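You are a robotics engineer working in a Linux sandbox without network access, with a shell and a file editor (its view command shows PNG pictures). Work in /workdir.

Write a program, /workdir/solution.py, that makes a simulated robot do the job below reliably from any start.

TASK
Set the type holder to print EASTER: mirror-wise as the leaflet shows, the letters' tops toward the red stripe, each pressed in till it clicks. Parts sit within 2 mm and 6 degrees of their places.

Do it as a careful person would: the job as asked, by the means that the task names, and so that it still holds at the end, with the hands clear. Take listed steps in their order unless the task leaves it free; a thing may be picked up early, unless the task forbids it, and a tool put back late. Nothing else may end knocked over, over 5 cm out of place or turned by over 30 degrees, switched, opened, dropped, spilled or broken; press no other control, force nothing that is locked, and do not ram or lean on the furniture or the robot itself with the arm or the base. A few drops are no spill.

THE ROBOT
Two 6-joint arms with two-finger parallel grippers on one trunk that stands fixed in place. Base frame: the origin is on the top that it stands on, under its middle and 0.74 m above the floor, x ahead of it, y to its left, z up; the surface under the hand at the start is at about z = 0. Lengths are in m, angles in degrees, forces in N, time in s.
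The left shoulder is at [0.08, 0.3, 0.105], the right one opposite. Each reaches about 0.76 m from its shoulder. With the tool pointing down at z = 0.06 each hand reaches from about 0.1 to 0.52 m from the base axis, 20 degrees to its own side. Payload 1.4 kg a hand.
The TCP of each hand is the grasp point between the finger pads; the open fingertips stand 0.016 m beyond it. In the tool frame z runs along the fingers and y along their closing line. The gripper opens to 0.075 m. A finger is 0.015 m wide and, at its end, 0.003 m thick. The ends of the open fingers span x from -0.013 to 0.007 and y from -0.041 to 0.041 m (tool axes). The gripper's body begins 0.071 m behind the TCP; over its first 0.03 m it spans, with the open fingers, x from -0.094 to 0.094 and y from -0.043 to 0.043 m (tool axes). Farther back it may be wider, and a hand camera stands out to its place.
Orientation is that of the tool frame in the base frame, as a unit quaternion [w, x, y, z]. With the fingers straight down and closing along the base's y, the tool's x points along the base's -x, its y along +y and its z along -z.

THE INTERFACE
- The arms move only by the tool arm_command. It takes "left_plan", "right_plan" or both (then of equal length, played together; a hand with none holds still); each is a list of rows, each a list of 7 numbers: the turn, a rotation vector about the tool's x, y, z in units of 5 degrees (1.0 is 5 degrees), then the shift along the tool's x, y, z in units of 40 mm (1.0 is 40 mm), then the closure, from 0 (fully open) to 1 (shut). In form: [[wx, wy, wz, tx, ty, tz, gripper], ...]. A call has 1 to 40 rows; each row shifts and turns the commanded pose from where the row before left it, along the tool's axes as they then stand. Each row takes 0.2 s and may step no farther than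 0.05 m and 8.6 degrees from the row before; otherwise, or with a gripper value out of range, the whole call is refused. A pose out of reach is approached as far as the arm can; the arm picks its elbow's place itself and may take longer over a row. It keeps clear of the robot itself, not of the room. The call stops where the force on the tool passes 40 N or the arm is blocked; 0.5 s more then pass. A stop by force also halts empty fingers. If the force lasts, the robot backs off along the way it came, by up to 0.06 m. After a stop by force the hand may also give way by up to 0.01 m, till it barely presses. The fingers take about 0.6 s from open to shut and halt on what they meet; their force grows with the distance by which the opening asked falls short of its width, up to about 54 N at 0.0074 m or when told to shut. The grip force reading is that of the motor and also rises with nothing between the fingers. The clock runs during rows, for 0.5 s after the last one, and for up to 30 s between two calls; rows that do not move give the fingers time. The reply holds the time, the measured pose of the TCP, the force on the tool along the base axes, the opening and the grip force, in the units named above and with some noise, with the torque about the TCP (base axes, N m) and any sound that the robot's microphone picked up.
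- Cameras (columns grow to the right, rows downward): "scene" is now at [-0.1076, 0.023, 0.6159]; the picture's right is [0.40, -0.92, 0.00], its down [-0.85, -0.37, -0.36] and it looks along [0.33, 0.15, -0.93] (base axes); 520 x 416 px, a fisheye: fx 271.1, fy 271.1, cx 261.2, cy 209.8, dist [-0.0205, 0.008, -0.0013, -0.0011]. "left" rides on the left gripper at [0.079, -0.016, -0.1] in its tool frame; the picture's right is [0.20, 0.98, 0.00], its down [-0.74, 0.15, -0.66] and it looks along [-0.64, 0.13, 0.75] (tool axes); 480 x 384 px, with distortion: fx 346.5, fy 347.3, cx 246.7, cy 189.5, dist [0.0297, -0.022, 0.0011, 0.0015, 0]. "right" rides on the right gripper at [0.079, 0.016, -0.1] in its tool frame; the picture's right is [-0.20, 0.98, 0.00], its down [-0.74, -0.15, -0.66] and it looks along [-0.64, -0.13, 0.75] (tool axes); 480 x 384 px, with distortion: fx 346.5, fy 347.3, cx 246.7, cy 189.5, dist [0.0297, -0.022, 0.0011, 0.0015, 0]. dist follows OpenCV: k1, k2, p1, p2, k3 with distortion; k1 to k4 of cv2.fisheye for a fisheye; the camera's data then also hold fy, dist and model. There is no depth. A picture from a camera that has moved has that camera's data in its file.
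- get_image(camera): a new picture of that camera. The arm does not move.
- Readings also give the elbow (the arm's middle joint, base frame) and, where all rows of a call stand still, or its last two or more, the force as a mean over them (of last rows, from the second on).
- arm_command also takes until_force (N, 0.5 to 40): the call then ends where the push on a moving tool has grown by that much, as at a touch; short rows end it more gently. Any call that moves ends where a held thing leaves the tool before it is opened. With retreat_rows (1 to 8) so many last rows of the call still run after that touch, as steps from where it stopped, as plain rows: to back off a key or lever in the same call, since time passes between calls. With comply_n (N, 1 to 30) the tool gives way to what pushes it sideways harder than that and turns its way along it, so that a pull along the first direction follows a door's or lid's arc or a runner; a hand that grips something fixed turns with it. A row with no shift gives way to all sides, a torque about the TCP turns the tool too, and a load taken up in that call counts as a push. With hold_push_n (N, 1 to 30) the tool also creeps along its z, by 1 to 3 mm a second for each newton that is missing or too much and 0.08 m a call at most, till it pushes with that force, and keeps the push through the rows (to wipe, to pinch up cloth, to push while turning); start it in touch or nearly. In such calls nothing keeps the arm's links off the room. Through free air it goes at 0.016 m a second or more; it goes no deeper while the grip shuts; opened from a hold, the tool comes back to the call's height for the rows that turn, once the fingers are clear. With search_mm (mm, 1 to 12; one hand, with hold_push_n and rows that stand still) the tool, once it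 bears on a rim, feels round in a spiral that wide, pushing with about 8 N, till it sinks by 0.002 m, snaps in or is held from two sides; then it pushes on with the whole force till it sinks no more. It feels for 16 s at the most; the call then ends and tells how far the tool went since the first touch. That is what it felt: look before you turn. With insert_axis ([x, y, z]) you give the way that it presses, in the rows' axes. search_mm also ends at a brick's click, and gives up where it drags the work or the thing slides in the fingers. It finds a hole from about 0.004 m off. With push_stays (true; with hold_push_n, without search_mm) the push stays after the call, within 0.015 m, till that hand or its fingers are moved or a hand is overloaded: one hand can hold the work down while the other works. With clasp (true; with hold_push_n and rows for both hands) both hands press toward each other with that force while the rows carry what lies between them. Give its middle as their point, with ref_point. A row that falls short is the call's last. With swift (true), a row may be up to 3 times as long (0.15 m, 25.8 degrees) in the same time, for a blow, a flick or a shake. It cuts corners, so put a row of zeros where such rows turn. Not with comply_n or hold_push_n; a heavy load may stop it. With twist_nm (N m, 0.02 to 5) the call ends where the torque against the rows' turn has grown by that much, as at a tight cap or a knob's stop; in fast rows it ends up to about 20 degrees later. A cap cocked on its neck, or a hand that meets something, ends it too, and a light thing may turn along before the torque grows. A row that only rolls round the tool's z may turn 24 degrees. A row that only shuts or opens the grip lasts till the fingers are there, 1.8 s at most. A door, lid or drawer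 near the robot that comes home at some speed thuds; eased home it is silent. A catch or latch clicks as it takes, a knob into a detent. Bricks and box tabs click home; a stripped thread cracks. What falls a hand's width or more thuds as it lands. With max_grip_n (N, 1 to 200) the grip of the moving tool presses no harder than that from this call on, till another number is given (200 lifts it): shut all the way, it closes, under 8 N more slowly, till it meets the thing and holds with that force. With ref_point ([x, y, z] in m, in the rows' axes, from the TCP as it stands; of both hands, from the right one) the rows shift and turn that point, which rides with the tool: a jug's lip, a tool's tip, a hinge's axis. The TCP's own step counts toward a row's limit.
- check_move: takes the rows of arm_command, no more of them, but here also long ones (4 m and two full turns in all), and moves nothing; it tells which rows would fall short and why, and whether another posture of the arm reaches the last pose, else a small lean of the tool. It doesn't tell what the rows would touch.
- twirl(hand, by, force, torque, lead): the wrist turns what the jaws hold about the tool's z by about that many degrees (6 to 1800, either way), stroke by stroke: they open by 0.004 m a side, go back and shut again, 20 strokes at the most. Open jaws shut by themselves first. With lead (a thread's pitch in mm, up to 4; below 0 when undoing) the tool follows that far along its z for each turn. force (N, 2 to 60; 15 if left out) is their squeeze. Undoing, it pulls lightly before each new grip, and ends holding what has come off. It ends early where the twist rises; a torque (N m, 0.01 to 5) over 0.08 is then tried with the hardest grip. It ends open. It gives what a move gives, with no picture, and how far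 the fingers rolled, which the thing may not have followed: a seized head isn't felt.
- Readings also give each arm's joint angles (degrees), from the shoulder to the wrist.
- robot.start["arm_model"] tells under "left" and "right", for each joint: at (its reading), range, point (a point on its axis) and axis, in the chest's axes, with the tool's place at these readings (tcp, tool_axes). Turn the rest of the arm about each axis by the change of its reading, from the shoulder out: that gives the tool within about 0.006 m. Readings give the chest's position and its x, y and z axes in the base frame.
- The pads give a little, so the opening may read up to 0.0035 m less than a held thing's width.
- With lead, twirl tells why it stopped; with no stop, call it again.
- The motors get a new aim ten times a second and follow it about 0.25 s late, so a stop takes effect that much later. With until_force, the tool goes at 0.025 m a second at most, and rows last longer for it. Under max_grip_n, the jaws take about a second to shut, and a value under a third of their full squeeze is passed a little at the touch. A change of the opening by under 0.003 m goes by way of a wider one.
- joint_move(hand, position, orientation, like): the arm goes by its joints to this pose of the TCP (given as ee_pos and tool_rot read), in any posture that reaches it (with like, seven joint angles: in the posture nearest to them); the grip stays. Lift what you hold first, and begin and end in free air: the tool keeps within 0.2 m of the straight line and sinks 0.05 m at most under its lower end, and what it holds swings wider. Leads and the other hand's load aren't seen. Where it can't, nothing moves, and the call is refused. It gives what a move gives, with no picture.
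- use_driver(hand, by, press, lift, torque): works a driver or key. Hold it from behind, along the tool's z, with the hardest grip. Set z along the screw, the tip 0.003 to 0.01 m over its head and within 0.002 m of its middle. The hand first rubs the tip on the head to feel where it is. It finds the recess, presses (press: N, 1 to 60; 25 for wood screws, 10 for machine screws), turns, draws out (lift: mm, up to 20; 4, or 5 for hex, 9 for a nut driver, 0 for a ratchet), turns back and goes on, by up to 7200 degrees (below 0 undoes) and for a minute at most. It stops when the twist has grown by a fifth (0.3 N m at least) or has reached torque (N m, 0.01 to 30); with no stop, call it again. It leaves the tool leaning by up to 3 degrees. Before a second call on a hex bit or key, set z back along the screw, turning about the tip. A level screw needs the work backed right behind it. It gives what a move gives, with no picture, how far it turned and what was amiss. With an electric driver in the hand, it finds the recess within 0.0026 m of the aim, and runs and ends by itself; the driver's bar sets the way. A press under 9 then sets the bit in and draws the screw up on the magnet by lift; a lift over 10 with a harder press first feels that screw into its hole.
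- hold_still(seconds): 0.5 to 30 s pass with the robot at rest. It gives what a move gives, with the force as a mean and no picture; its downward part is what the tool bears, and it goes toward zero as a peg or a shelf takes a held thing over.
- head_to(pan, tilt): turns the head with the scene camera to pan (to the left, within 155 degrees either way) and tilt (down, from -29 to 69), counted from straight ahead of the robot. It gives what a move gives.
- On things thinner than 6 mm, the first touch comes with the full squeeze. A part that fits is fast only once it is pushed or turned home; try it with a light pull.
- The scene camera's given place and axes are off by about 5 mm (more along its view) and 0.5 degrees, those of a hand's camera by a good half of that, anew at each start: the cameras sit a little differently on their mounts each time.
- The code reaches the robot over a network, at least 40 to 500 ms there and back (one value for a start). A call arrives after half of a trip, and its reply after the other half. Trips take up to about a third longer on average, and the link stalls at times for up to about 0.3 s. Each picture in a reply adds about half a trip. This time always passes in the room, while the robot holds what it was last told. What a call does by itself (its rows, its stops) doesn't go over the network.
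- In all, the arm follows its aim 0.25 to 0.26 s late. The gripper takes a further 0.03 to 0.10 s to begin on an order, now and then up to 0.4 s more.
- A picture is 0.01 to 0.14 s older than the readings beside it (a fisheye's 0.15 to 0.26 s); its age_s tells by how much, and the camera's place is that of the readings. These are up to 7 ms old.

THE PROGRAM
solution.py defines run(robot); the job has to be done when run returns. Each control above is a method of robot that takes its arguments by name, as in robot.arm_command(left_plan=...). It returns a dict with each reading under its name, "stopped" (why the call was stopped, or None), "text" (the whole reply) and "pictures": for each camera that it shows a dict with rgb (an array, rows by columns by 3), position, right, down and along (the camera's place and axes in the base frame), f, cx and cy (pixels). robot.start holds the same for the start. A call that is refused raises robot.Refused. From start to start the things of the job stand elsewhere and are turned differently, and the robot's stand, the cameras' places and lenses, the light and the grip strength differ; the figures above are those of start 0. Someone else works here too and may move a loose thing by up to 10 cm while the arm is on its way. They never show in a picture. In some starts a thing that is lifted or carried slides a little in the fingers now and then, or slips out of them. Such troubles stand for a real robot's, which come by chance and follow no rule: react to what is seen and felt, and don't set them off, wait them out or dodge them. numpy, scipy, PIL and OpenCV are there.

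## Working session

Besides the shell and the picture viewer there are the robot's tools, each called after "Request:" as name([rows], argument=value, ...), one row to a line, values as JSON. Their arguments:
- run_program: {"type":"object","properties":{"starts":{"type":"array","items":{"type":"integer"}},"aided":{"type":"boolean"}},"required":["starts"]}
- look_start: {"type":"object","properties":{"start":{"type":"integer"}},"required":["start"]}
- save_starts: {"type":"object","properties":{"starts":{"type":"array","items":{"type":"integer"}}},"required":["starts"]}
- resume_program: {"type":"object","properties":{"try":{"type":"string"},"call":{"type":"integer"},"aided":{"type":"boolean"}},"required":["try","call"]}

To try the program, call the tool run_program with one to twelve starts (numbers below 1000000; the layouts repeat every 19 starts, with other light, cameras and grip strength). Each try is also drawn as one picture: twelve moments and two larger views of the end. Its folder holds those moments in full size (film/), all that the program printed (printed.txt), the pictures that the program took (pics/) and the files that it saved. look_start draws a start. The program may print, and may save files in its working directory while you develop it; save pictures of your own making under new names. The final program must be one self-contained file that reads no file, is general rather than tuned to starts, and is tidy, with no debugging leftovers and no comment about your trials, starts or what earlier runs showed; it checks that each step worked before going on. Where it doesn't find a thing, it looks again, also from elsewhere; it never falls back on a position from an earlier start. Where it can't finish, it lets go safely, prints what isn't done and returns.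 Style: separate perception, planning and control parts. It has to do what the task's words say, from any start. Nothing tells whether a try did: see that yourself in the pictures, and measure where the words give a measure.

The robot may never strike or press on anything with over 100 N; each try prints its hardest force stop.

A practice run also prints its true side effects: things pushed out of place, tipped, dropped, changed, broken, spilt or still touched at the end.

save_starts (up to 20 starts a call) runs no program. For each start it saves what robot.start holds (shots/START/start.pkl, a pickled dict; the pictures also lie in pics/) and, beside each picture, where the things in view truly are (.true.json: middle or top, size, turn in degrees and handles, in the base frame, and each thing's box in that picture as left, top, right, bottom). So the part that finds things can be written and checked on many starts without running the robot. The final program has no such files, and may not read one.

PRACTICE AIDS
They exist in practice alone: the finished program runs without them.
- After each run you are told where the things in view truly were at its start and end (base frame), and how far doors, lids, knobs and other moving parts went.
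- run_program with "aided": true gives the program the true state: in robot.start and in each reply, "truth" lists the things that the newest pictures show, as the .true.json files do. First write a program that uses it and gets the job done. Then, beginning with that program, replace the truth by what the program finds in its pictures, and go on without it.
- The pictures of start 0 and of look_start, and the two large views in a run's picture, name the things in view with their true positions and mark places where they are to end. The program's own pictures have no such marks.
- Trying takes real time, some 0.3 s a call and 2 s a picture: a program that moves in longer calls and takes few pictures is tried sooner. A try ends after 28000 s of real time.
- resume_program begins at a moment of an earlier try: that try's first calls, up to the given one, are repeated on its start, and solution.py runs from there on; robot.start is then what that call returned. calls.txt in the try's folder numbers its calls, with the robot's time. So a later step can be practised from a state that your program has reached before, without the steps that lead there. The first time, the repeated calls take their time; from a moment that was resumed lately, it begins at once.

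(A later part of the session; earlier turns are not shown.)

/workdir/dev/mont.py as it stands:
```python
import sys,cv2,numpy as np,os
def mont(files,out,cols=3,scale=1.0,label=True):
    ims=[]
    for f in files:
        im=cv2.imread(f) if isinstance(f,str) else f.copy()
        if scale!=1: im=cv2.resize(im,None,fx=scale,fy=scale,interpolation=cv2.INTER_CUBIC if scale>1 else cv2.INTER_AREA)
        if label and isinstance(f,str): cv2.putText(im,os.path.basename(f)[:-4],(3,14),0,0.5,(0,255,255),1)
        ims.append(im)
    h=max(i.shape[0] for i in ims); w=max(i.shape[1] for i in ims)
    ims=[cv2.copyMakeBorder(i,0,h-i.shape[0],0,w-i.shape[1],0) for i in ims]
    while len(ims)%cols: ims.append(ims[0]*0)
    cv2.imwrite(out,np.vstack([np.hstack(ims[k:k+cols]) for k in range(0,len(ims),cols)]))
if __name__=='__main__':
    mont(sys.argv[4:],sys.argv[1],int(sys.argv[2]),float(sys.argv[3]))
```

View /workdir/view/m.png

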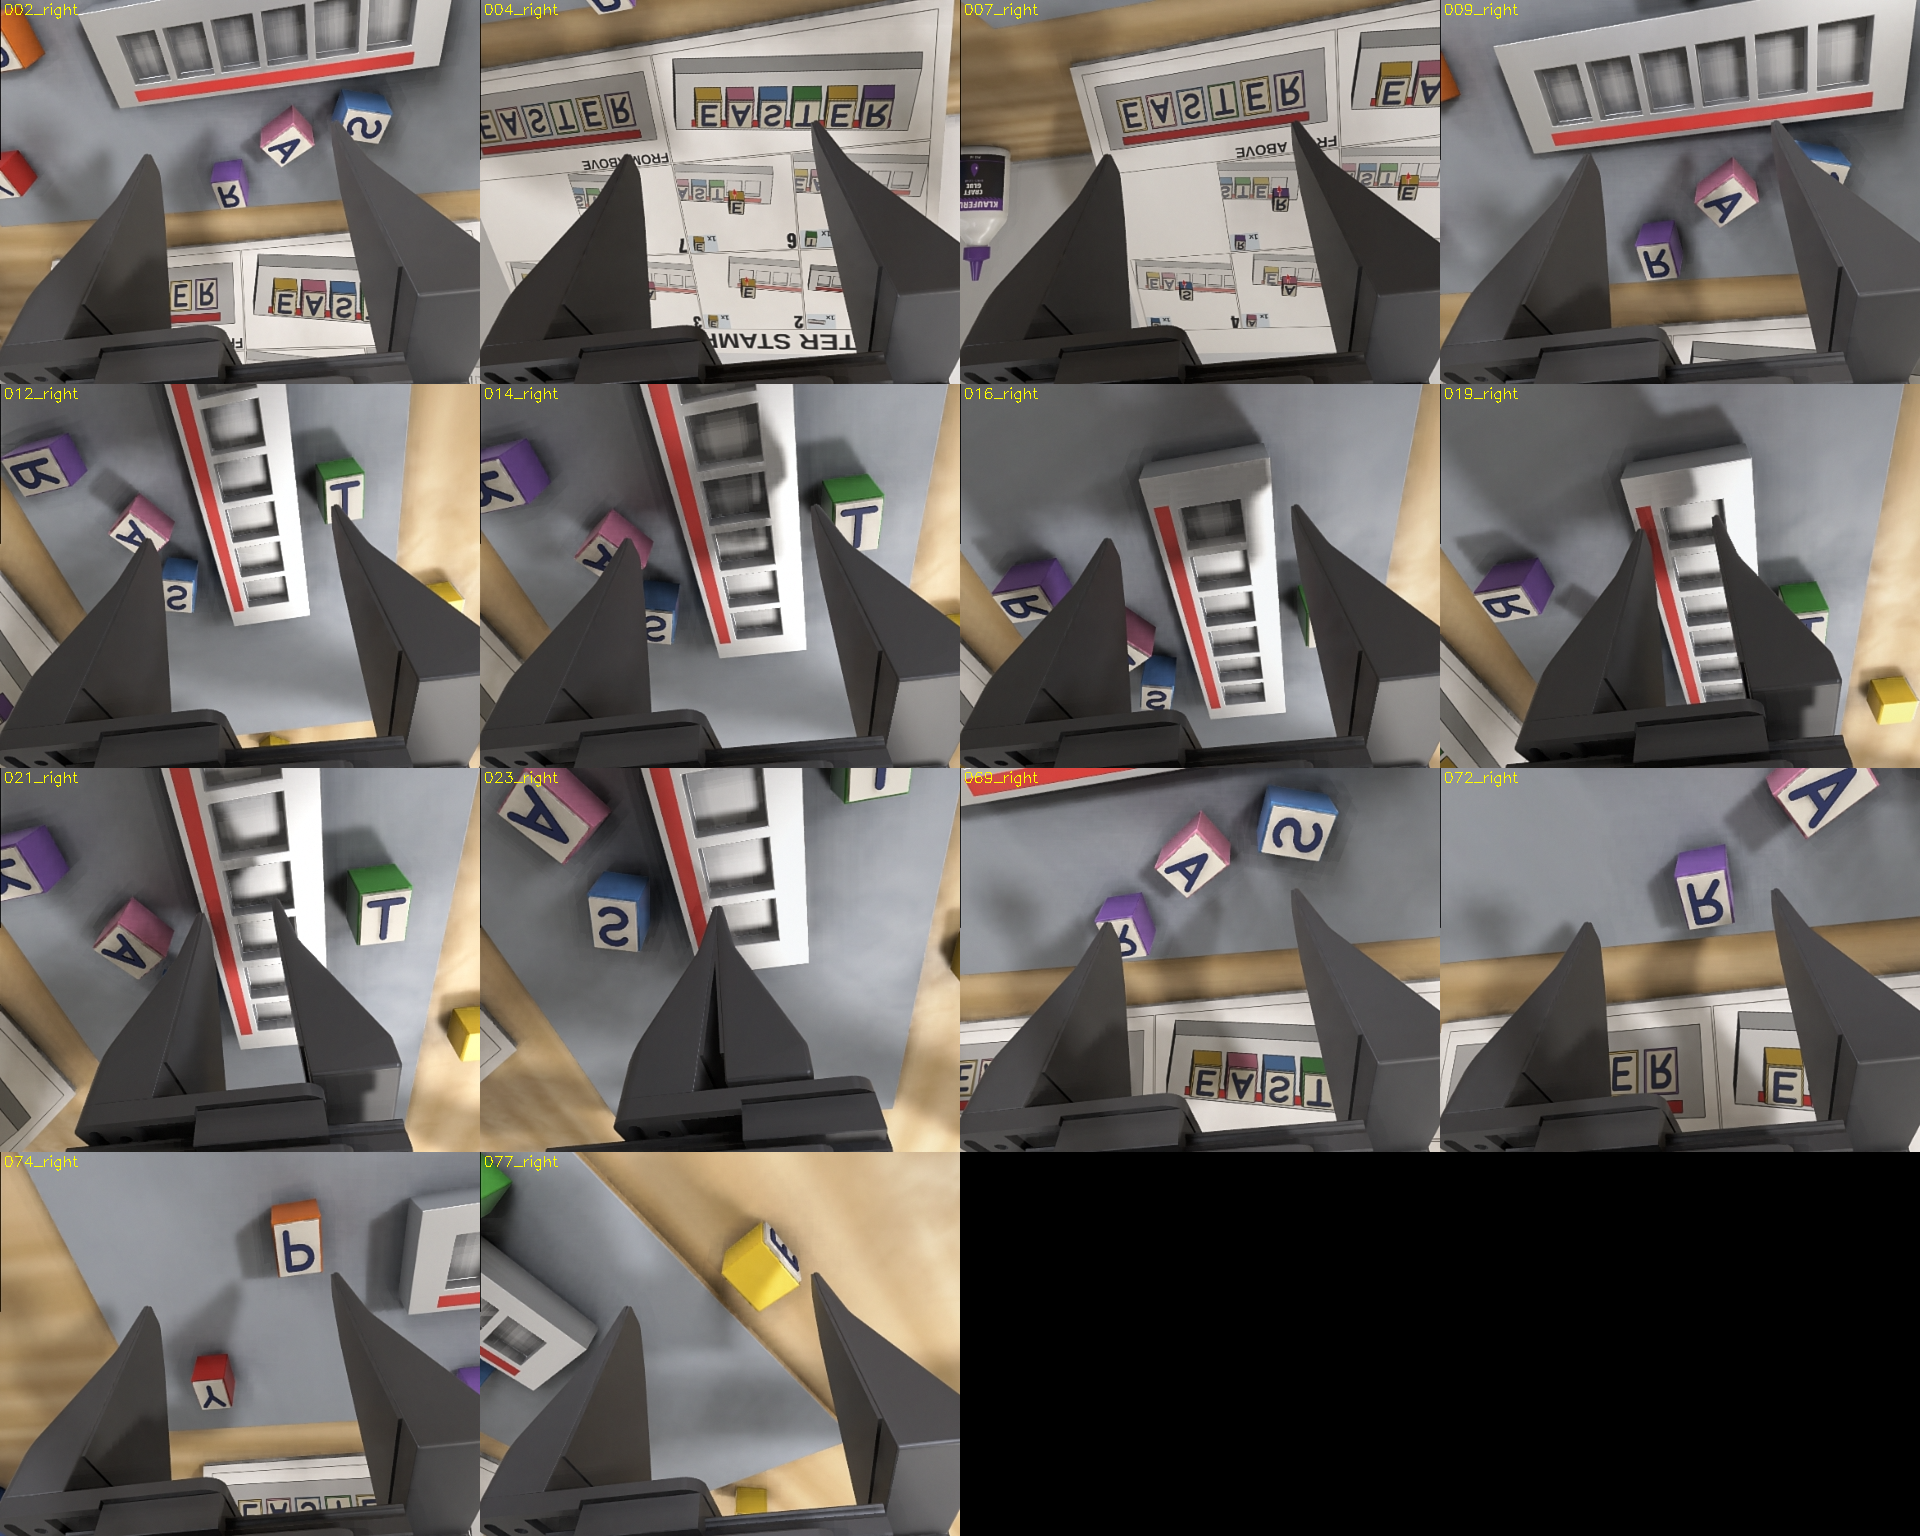

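```bash
cd /workdir; python3 -c "
import cv2,numpy as np,sys
sys.path.insert(0,'dev')
from mont import mont
d='runs/004_start1/pics/'
def crop(n,x,y,w,h,s): return cv2.resize(cv2.imread(d+n+'_right.png')[y:y+h,x:x+w],None,fx=s,fy=s,interpolation=cv2.INTER_CUBIC)
mont([crop('021',150,0,280,200,3.5),crop('016',160,40,280,200,3.5),crop('069',120,0,280,200,3.5),crop('009',200,0,280,200,3.5)],'view/m.png',2)
"
```

```text
(no output)
```

View /workdir/view/m.png

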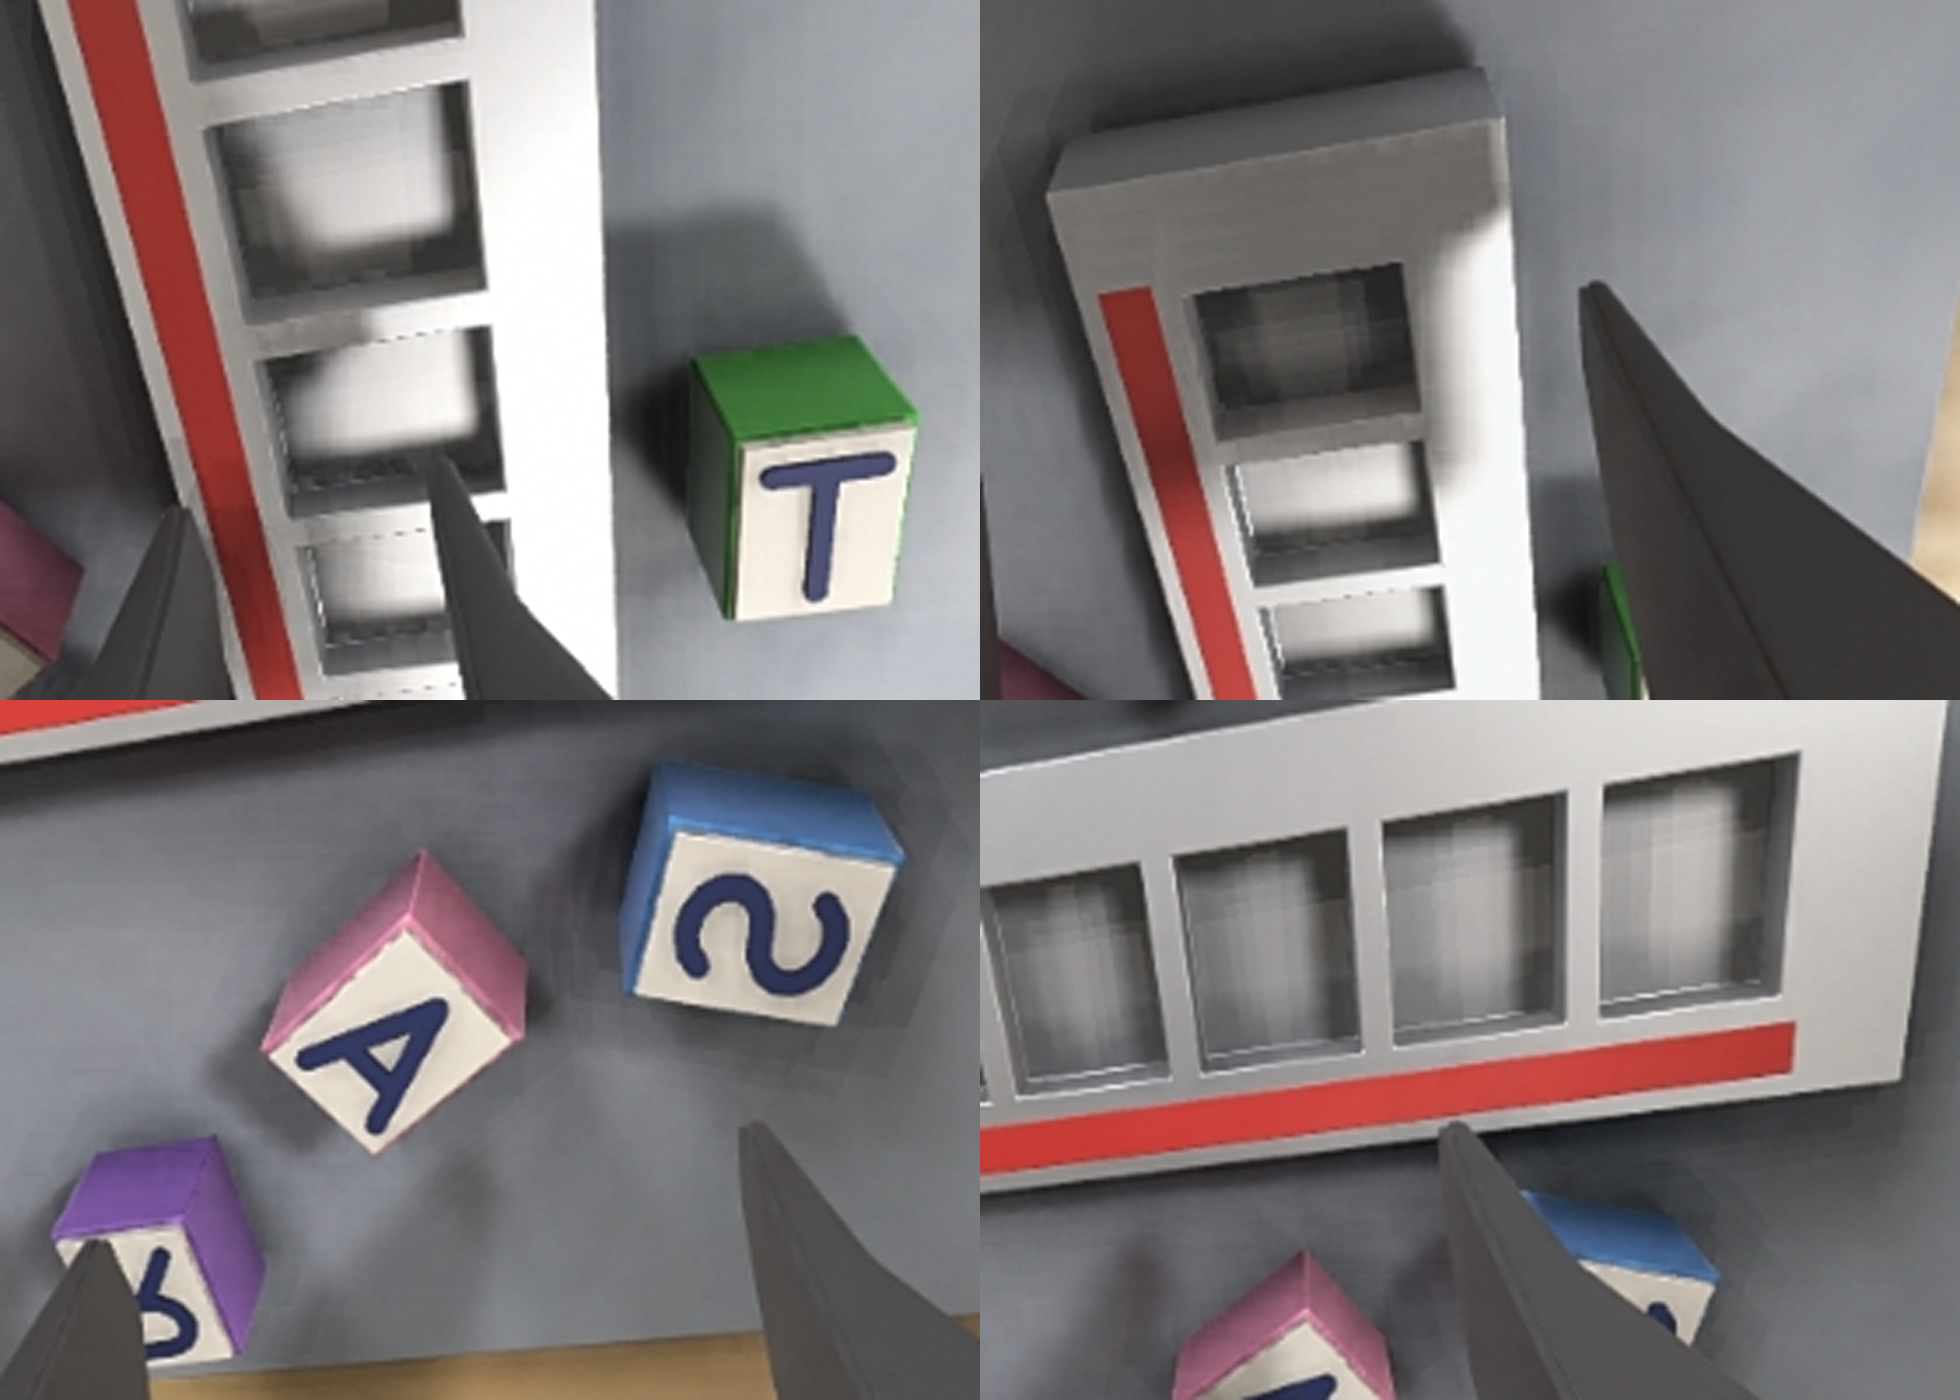

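```bash
cd /workdir; cat > dev/cam0.py <<'EOF'
import numpy as np, cv2, json
from scipy.spatial.transform import Rotation as Rot
np.set_printoptions(precision=4, suppress=True, linewidth=200)
def load(path):
    d=json.load(open(path+'.json')); d['rgb']=cv2.imread(path+'.png')[:,:,::-1].copy(); return d
def Kd(d): return np.array([[d['f'],0,d['cx']],[0,d['fy'],d['cy']],[0,0,1]]),np.array(d['dist'],float)
def camRt(d):
    R=np.array([d['right'],d['down'],d['along']],float); u,s,v=np.linalg.svd(R); R=u@v
    return R,-R@np.array(d['position'])
def proj(d,R,t,P):
    K,D=Kd(d)
    return cv2.projectPoints(np.asarray(P,float).reshape(-1,3),cv2.Rodrigues(R)[0],t,K,D)[0].reshape(-1,2)
def rect(d,R,t,xr,yr,z,ppm=8000):
    xs=np.arange(xr[0],xr[1],1/ppm); ys=np.arange(yr[1],yr[0],-1/ppm)
    X,Y=np.meshgrid(xs,ys)
    uv=proj(d,R,t,np.stack([X,Y,X*0+z],-1)).reshape(*X.shape,2).astype(np.float32)
    return cv2.remap(d['rgb'],uv[...,0],uv[...,1],cv2.INTER_CUBIC)[:,:,::-1].copy()
EOF
python3 -c "
import sys; sys.path.insert(0,'dev')
from cam0 import *
from mont import mont
d=load('runs/004_start1/pics/009_right')
im=cv2.resize(d['rgb'][0:180,:,::-1],None,fx=4,fy=4,interpolation=cv2.INTER_CUBIC)
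cv2.imwrite('view/m.png',im)
"
```

```text
(no output)
```

View /workdir/view/m.png

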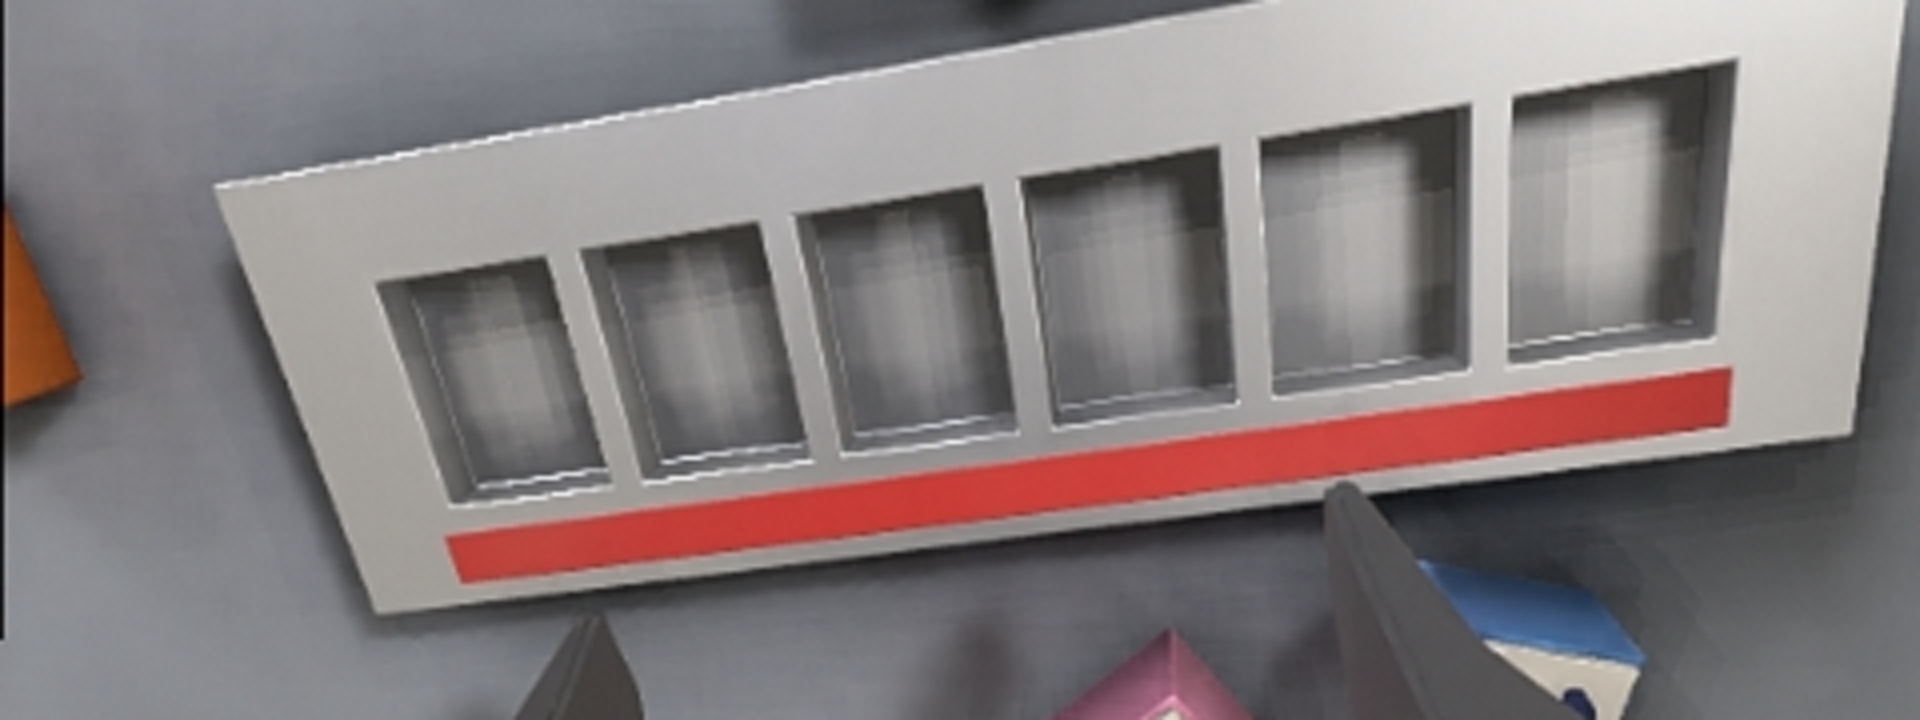

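```bash
cd /workdir; cat > dev/m1.py <<'EOF'
import sys; sys.path.insert(0,'dev')
from cam0 import *
from scipy.optimize import least_squares
d=load('runs/004_start1/pics/009_right')
R,t=camRt(d)
H=Rot.from_euler('z',-90,degrees=True).as_matrix(); hp=np.array([.315,-.07,.028])
R0,t0=R@H,R@hp+t
K,D=Kd(d)
def back(R,t,uv,z=0):
    uv=(np.array(uv,float)+0.5)/4-0.5
    n=cv2.undistortPoints(uv.reshape(-1,1,2),K,D).reshape(-1,2); r=np.c_[n,np.ones(len(n))]@R; c=-R.T@t
    return (c+r*((z-c[2])/r[:,2])[:,None])[:,:2]*1000
def pose(x): return Rot.from_rotvec(x[:3]).as_matrix()@R0,t0+x[3:]
def res(x):
    R,t=pose(x); p=back(R,t,[(214,184),(377,614),(1853,433),(1270,1),(1906,1)])
    return np.r_[p[0]-(95,-28),p[1]-(95,28),p[2]-(-95,28),p[3,1]+28,p[4,0]+95]
s=least_squares(res,np.zeros(6)); print(s.fun,np.degrees(s.x[:3]),s.x[3:])
R,t=pose(s.x)
print('cam true',H@(-R.T@t)+hp,'read',d['position'])
print('stripe',back(R,t,[(445,537),(463,584),(1732,366),(1728,426)]))
sl=[(376,283),(548,257),(611,482),(452,505),(580,248),(760,222),(812,458),(643,481),(793,214),(984,186),(1018,430),(842,454),(1020,179),(1220,146),(1238,401),(1053,427),(1259,140),(1472,103),(1470,369),(1273,396),(1513,98),(1739,58),(1715,337),(1508,365)]
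print(back(R,t,sl).reshape(6,8))
for z in (-0.006,-0.008,-0.01,-0.012): print(z,back(R,t,[(478,491),(662,462),(1703,320)],z).ravel())
cv2.imwrite('view/m.png',rect(d,R,t,(-.1,.1),(-.035,.035),0,9000))
EOF
python3 dev/m1.py
```

```text
[ 0.0357  0.051   0.0362 -0.1418 -0.1322 -0.1037  0.1945  0.0603] [0.0396 1.7342 3.4743] [ 0.0087 -0.0078  0.002 ]
cam true [ 0.2872 -0.055   0.2007] read [0.2815, -0.0537, 0.1953]
stripe [[ 81.5111  18.3429]
 [ 81.2665  25.1017]
 [-80.9921  18.0612]
 [-81.1371  25.1513]]
[[ 79.09   -14.2113  56.5011 -14.0979  56.6235  13.9292  79.0382  14.1981]
 [ 52.2463 -14.5345  29.6662 -14.255   29.4995  14.2676  52.3347  14.3462]
 [ 25.5375 -14.549    2.6532 -14.2555   2.7695  14.2136  25.5333  14.267 ]
 [ -1.5825 -14.3774 -24.3945 -14.4079 -24.4278  14.3083  -1.6225  14.4257]
 [-28.7189 -14.3653 -51.68   -14.5507 -51.6475  14.2674 -28.6318  14.2796]
 [-55.9753 -14.3743 -78.9549 -14.6598 -78.8564  14.4358 -55.9682  14.408 ]]
-0.006 [ 77.9823  14.2244  51.3795  13.6233 -79.5661  13.6994]
-0.008 [ 79.0226  14.6949  52.1221  14.0871 -80.2888  14.1641]
-0.01 [ 80.0629  15.1655  52.8647  14.5509 -81.0116  14.6288]
-0.012 [ 81.1032  15.636   53.6073  15.0148 -81.7343  15.0935]
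```

```bash
cd /workdir; cat > dev/p1_geometry.py <<'EOF'
import itertools
from dataclasses import dataclass, field

import cv2
import numpy as np
from scipy import ndimage
from scipy.optimize import least_squares
from scipy.spatial.transform import Rotation

# ======================================================================================
# Geometry. Poses are 4 x 4 matrices, lengths are in m and angles in degrees.
# ======================================================================================

MM = 0.001
X, Y, Z = np.eye(3)


def unit(vectors):
    vectors = np.asarray(vectors, float)
    return vectors / np.maximum(np.linalg.norm(vectors, axis=-1, keepdims=True), 1e-12)


def pose_of(rotation=np.eye(3), position=(0, 0, 0)):
    pose = np.eye(4)
    pose[:3, :3], pose[:3, 3] = rotation, position
    return pose


def shift(offset):
    return pose_of(position=offset)


def turn(axis, degrees, about=(0, 0, 0)):
    rotation = cv2.Rodrigues(np.radians(degrees) * np.asarray(axis, float))[0]
    return pose_of(rotation, about - rotation @ np.asarray(about, float))


def inverse(pose):
    return pose_of(pose[:3, :3].T, -pose[:3, :3].T @ pose[:3, 3])


def apply(pose, points):
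    return np.asarray(points, float) @ pose[:3, :3].T + pose[:3, 3]


def twist_pose(twist):
    """The pose for a rotation vector (radians) and a shift."""
    return pose_of(cv2.Rodrigues(np.array(twist[:3], float))[0], twist[3:6])


def pose_twist(pose):
    return np.r_[Rotation.from_matrix(pose[:3, :3]).as_rotvec(), pose[:3, 3]]


def pose_gap(first, second):
    """Distance and angle between two poses."""
    twist = pose_twist(inverse(first) @ second)
    return np.linalg.norm(twist[3:]), np.degrees(np.linalg.norm(twist[:3]))


def angle_about(axis, start, end):
    """The turn about axis that brings start nearest to end."""
    across = start @ end - (start @ axis) * (end @ axis)
    return np.degrees(np.arctan2(np.linalg.det([axis, start, end]), across))


def wrap(degrees):
    return (degrees + 180) % 360 - 180


class Kinematics:
    """One arm: a turntable, three parallel joints and a two-axis wrist."""

    def __init__(self, model, chest):
        self.moving = [i for i, axis in enumerate(model["axis"]) if np.any(axis)]
        self.at = np.array(model["at"])[self.moving]
        self.limits = np.array(model["range"])[self.moving]
        self.points = apply(chest, np.array(model["point"])[self.moving])
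        self.axes = unit(np.array(model["axis"])[self.moving]) @ chest[:3, :3].T
        rotation = Rotation.from_matrix(np.array(model["tool_axes"]).T).as_matrix()
        self.tool = chest @ pose_of(rotation, model["tcp"])
        self.wrist = self.points[5] + self.axes[5] * ((self.points[4] - self.points[5]) @ self.axes[5])

    def links(self, joints):
        """How far each link has moved from the model's posture."""
        steps = (turn(*joint) for joint in zip(self.axes, joints - self.at, self.points))
        return list(itertools.accumulate(steps, np.matmul))

    def forward(self, joints):
        return self.links(joints)[-1] @ self.tool

    def solve(self, tool):
        """The joint angles for a pose of the tool, elbow up, or None if it is too far off."""
        points, axes, normal = self.points, self.axes, self.axes[1]
        motion = tool @ inverse(self.tool)
        swing = angle_about(axes[0], self.wrist - points[0], apply(motion, self.wrist) - points[0])
        motion = turn(axes[0], -swing, points[0]) @ motion
        roll_axis = motion[:3, :3] @ axes[5]
        pitch = angle_about(normal, axes[5], roll_axis)
        pitched = turn(normal, pitch)[:3, :3]
        bend = angle_about(pitched @ axes[4], pitched @ axes[5], roll_axis)
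        rest = turn(axes[4], -bend)[:3, :3] @ pitched.T @ motion[:3, :3]
        roll = angle_about(axes[5], axes[4], rest @ axes[4])

        span = apply(motion, self.wrist) + pitched @ (points[3] - self.wrist) - points[1]
        upper, fore = points[2] - points[1], points[3] - points[2]
        a, b, c = (np.linalg.norm(side) for side in (upper, fore, span))
        if not abs(a - b) < c < a + b:
            return None
        elbow = np.degrees(np.arccos((c * c - a * a - b * b) / (2 * a * b)))
        elbow -= angle_about(normal, upper, fore)
        shoulder = angle_about(normal, upper + turn(normal, elbow)[:3, :3] @ fore, span)
        return wrap(self.at + [swing, shoulder, elbow, pitch - shoulder - elbow, bend, roll])

    def margin(self, tool):
        """How many degrees the joint nearest to its end has left at a pose of the tool."""
        joints = self.solve(tool)
        if joints is None:
            return -90.0
        return min(np.min(joints - self.limits[:, 0]), np.min(self.limits[:, 1] - joints))


def tool_pose(position, yaw, pitch=0.0):
    """Fingers down; the hand's camera looks toward yaw, and the more steeply with more pitch."""
    return shift(position) @ turn(Z, yaw) @ turn(Y, 180 + pitch)

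EOF
cat > dev/t1.py <<'EOF'
import sys,pickle; sys.path.insert(0,'dev')
from p1_geometry import *
np.set_printoptions(precision=4, suppress=True, linewidth=200)
st=pickle.load(open('shots/1/start.pkl','rb'))
ch=pose_of(np.eye(3),st['chest position'])
K={h:Kinematics(st['arm_model'][h],ch) for h in ('left','right')}
k=K['right']
for r,im in pickle.load(open('runs/004_start1/log.pkl','rb')):
    q=np.array(r['right_joint angles'])[k.moving]
    w=r['right_tool_rot']; T=pose_of(Rotation.from_quat([*w[1:],w[0]]).as_matrix(),r['right_ee_pos'])
    p=im['pictures']['right']; C=pose_of(np.array([p['right'],p['down'],p['along']]).T,p['position'])
    print(pose_twist(inverse(k.forward(q))@T)*[57,57,57,1e3,1e3,1e3], (k.solve(T)-q).round(1), (inverse(T)@C)[:3,3]*1e3)
print(apply(inverse(k.tool),k.wrist))
for yaw in (0,90,-90):
  for pitch in (-30,-15,0,15,30):
    out=[]
    for z in (0.03,0.06,0.09,0.12,0.15):
        ok=[r for r in np.arange(0.02,0.8,0.005) if k.margin(tool_pose([0.06+r,-0.3,z],yaw,pitch))>2]
        out.append('%.3f-%.3f'%(min(ok),max(ok)) if ok else '-')
    print(yaw,pitch,out)
import time; t=time.time(); [k.margin(T) for i in range(100)]; print((time.time()-t)*10,'ms')
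EOF
python3 dev/t1.py
```

```text
[-0.0509 -0.0973  0.0826  0.0909 -0.1059  0.0022] [-0.  -0.2  0.2 -0.2  0.   0.1] [  79.565    15.6626 -100.9178]
[ 0.0886 -0.0116 -0.0122  0.1766 -0.0237  0.427 ] [ 0.   0.1  0.  -0.   0.1  0. ] [  79.5565   15.9063 -100.3674]
[ 0.0259  0.0334 -0.0861  0.4621  0.1181 -0.1868] [ 0.1 -0.   0.1  0.   0.1 -0. ] [  79.6431   16.0334 -100.0646]
[0.0482 0.0374 0.0028 0.1335 0.4023 0.2388] [ 0.1  0.1 -0.1  0.   0.   0.1] [ 79.2299  15.8174 -99.4927]
[ 0.0848 -0.0212 -0.0277 -0.3017  0.0552 -0.2582] [ 0.1 -0.  -0.  -0.   0.   0. ] [ 78.7325  16.7575 -99.296 ]
[-0.0284  0.0284 -0.0019 -0.0277  0.1641 -0.0343] [ 0.   0.  -0.   0.1 -0.   0. ] [ 78.6976  17.3786 -99.6337]
[-0.0249  0.0131  0.0353 -0.0126 -0.1176 -0.6576] [-0.   0.  -0.2  0.2 -0.   0. ] [ 78.8515  17.4045 -99.4515]
[ 0.0102  0.0205  0.0355  0.1081  0.1338 -0.3115] [ 0.  -0.  -0.   0.1  0.   0. ] [ 78.6342  17.0221 -99.5779]
[ 0.0467 -0.0317  0.0922  0.422  -0.2104 -0.2712] [-0.1 -0.1  0.1 -0.   0.   0. ] [ 78.7179  17.0975 -99.5436]
[-0.0232  0.0222 -0.064  -0.215   0.1891 -0.1014] [ 0.   0.  -0.1  0.1 -0.  -0. ] [ 79.1344  16.7235 -99.3765]
[ 0.083  -0.0339 -0.0464  0.3925 -0.1037  0.1759] [ 0.1 -0.1  0.2 -0.1  0.1  0. ] [ 79.5077  16.1791 -99.6791]
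[ 0.016  -0.1043  0.0125 -0.1565  0.3897 -0.3674] [ 0.1 -0.  -0.1  0.   0.1  0.1] [ 79.431   15.8426 -99.5898]
[ 0.0255 -0.0063 -0.0867  0.1756  0.2067  0.2109] [ 0.1 -0.   0.1 -0.   0.  -0. ] [ 79.6336  16.4415 -99.7331]
[-0.0055  0.0426 -0.0477  0.2112 -0.1383 -0.0959] [-0.  -0.   0.   0.  -0.  -0.1] [ 79.1441  17.2084 -99.7256]
[-0.0439 -0.0001 -0.1663]
0 -30 ['0.055-0.590', '0.050-0.580', '0.050-0.570', '0.050-0.555', '0.060-0.535']
0 -15 ['0.020-0.525', '0.025-0.515', '0.040-0.500', '0.055-0.480', '0.080-0.455']
0 0 ['0.020-0.455', '0.020-0.440', '0.035-0.415', '0.070-0.380', '0.125-0.325']
0 15 ['0.020-0.365', '0.020-0.340', '0.035-0.295', '0.115-0.215', '-']
0 30 ['0.020-0.270', '0.020-0.230', '0.045-0.150', '-', '-']
90 -30 ['0.110-0.490', '0.110-0.465', '0.125-0.435', '0.170-0.395', '-']
90 -15 ['0.040-0.495', '0.060-0.475', '0.085-0.450', '0.125-0.415', '0.180-0.355']
90 0 ['0.020-0.500', '0.030-0.480', '0.065-0.455', '0.105-0.420', '0.160-0.365']
90 15 ['0.020-0.495', '0.020-0.475', '0.065-0.450', '0.115-0.415', '0.175-0.360']
90 30 ['0.020-0.485', '0.020-0.465', '0.065-0.440', '0.135-0.400', '0.220-0.330']
-90 -30 ['0.110-0.490', '0.110-0.465', '0.125-0.435', '0.170-0.395', '-']
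-90 -15 ['0.040-0.495', '0.060-0.475', '0.085-0.450', '0.125-0.415', '0.180-0.355']
-90 0 ['0.020-0.500', '0.035-0.480', '0.065-0.455', '0.105-0.420', '0.160-0.370']
-90 15 ['0.020-0.495', '0.020-0.475', '0.065-0.450', '0.115-0.415', '0.175-0.360']
-90 30 ['0.020-0.485', '0.020-0.465', '0.065-0.440', '0.135-0.400', '0.220-0.330']
0.11788129806518555 ms
```

```bash
cd /workdir; cat > dev/lib1.py <<'EOF'
import pickle,time
np.set_printoptions(precision=4, suppress=True, linewidth=200)
class Rig:
    def __init__(s,robot):
        s.robot=robot; s.last=robot.start; s.log=[]
        ch=pose_of(np.eye(3),robot.start['chest position'])
        s.K={h:Kinematics(robot.start['arm_model'][h],ch) for h in ('left','right')}
        s.g={'left':0,'right':0}
    def pose(s,h):
        w=s.last[h+'_tool_rot']; return pose_of(Rotation.from_quat([*w[1:],w[0]]).as_matrix(),s.last[h+'_ee_pos'])
    def rows(s,A,B,g,step=0.035,ang=8):
        rv=pose_twist(inverse(A)@B)[:3]
        n=max(1,int(np.ceil(max(np.linalg.norm(B[:3,3]-A[:3,3])/step,np.degrees(np.linalg.norm(rv))/ang))))
        out=[];R=A[:3,:3]
        for i in range(n):
            out.append([float(x) for x in (*(np.degrees(rv/n)/5),*(R.T@(B[:3,3]-A[:3,3])/n/0.04),g)])
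            R=R@Rotation.from_rotvec(rv/n).as_matrix()
        return out
    def go(s,h,T,g=None,step=0.035,extra=0,**kw):
        if g is not None: s.g[h]=g
        rows=s.rows(s.pose(h),T,s.g[h],step)+[[0,0,0,0,0,0,s.g[h]]]*extra
        s.last=s.robot.arm_command(**{h+'_plan':rows},**kw)
        print('go',h,T[:3,3],'err',pose_twist(inverse(T)@s.pose(h))*[57,57,57,1e3,1e3,1e3],s.last['stopped'],s.last[h+'_contact_force'],[l for l in s.last['text'].split('\n') if not l.startswith(('left_','right_','time','chest','head','left joints','right joints'))])
        return s.last
    def pic(s,c):
        im=s.robot.get_image(camera=c)['pictures'][c]
        s.log.append((c,{k:v for k,v in s.last.items() if k!='pictures'},im)); return im
    def save(s): pickle.dump((s.robot.start,s.log),open('log.pkl','wb'))
EOF
cat > dev/e3.py <<'EOF'
def run(robot):
    g=Rig(robot); rng=np.random.default_rng(1)
    truth=robot.start['truth']
    hp=np.array([t for t in truth if t['name']=='type holder'][0]['centre'])
    park={'left':tool_pose([0.22,0.36,0.12],10),'right':tool_pose([0.22,-0.46,0.12],-40)}
    for h in park: g.go(h,park[h])
    robot.head_to(pan=float(np.degrees(np.arctan2(hp[1],hp[0]+0.1))),tilt=58)
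    g.pic('scene')
    for h in ('right','left'):
        k=g.K[h]; n=0; sg=1 if h=='right' else -1
        cands=[]
        for i in range(4000):
            yaw=rng.uniform(-100,160)*sg; pitch=rng.uniform(-25,15); z=rng.uniform(0.07,0.15)
            T=tool_pose([0,0,z],yaw,pitch)
            cam=apply(T,[0.079,0.016*sg,-0.1]); d=T[:3,:3]@unit([-0.5,-0.1*sg,0.85])
            hit=cam+d*(0.028-cam[2])/d[2]
            T[:2,3]=hp[:2]+[0,rng.uniform(-0.06,0.06)]-hit[:2]
            if k.margin(T)>6 and T[0,3]<hp[0]+0.09: cands.append((yaw,T))
            if len(cands)>=14: break
        cands.sort(key=lambda c:c[0])
        if not cands: continue
        g.go(h,tool_pose([0.27,-0.22*sg,0.11],20*sg))
        for yaw,T in cands:
            g.go(h,T,g=[0,0.45,0.63,0][n%4],extra=1); n+=1
            g.pic(h)
        g.go(h,tool_pose([0.27,-0.22*sg,0.11],20*sg))
        g.go(h,park[h],g=0)
    g.save()
EOF
cat dev/p1_geometry.py dev/lib1.py dev/e3.py > solution.py
```

```text
(no output)
```

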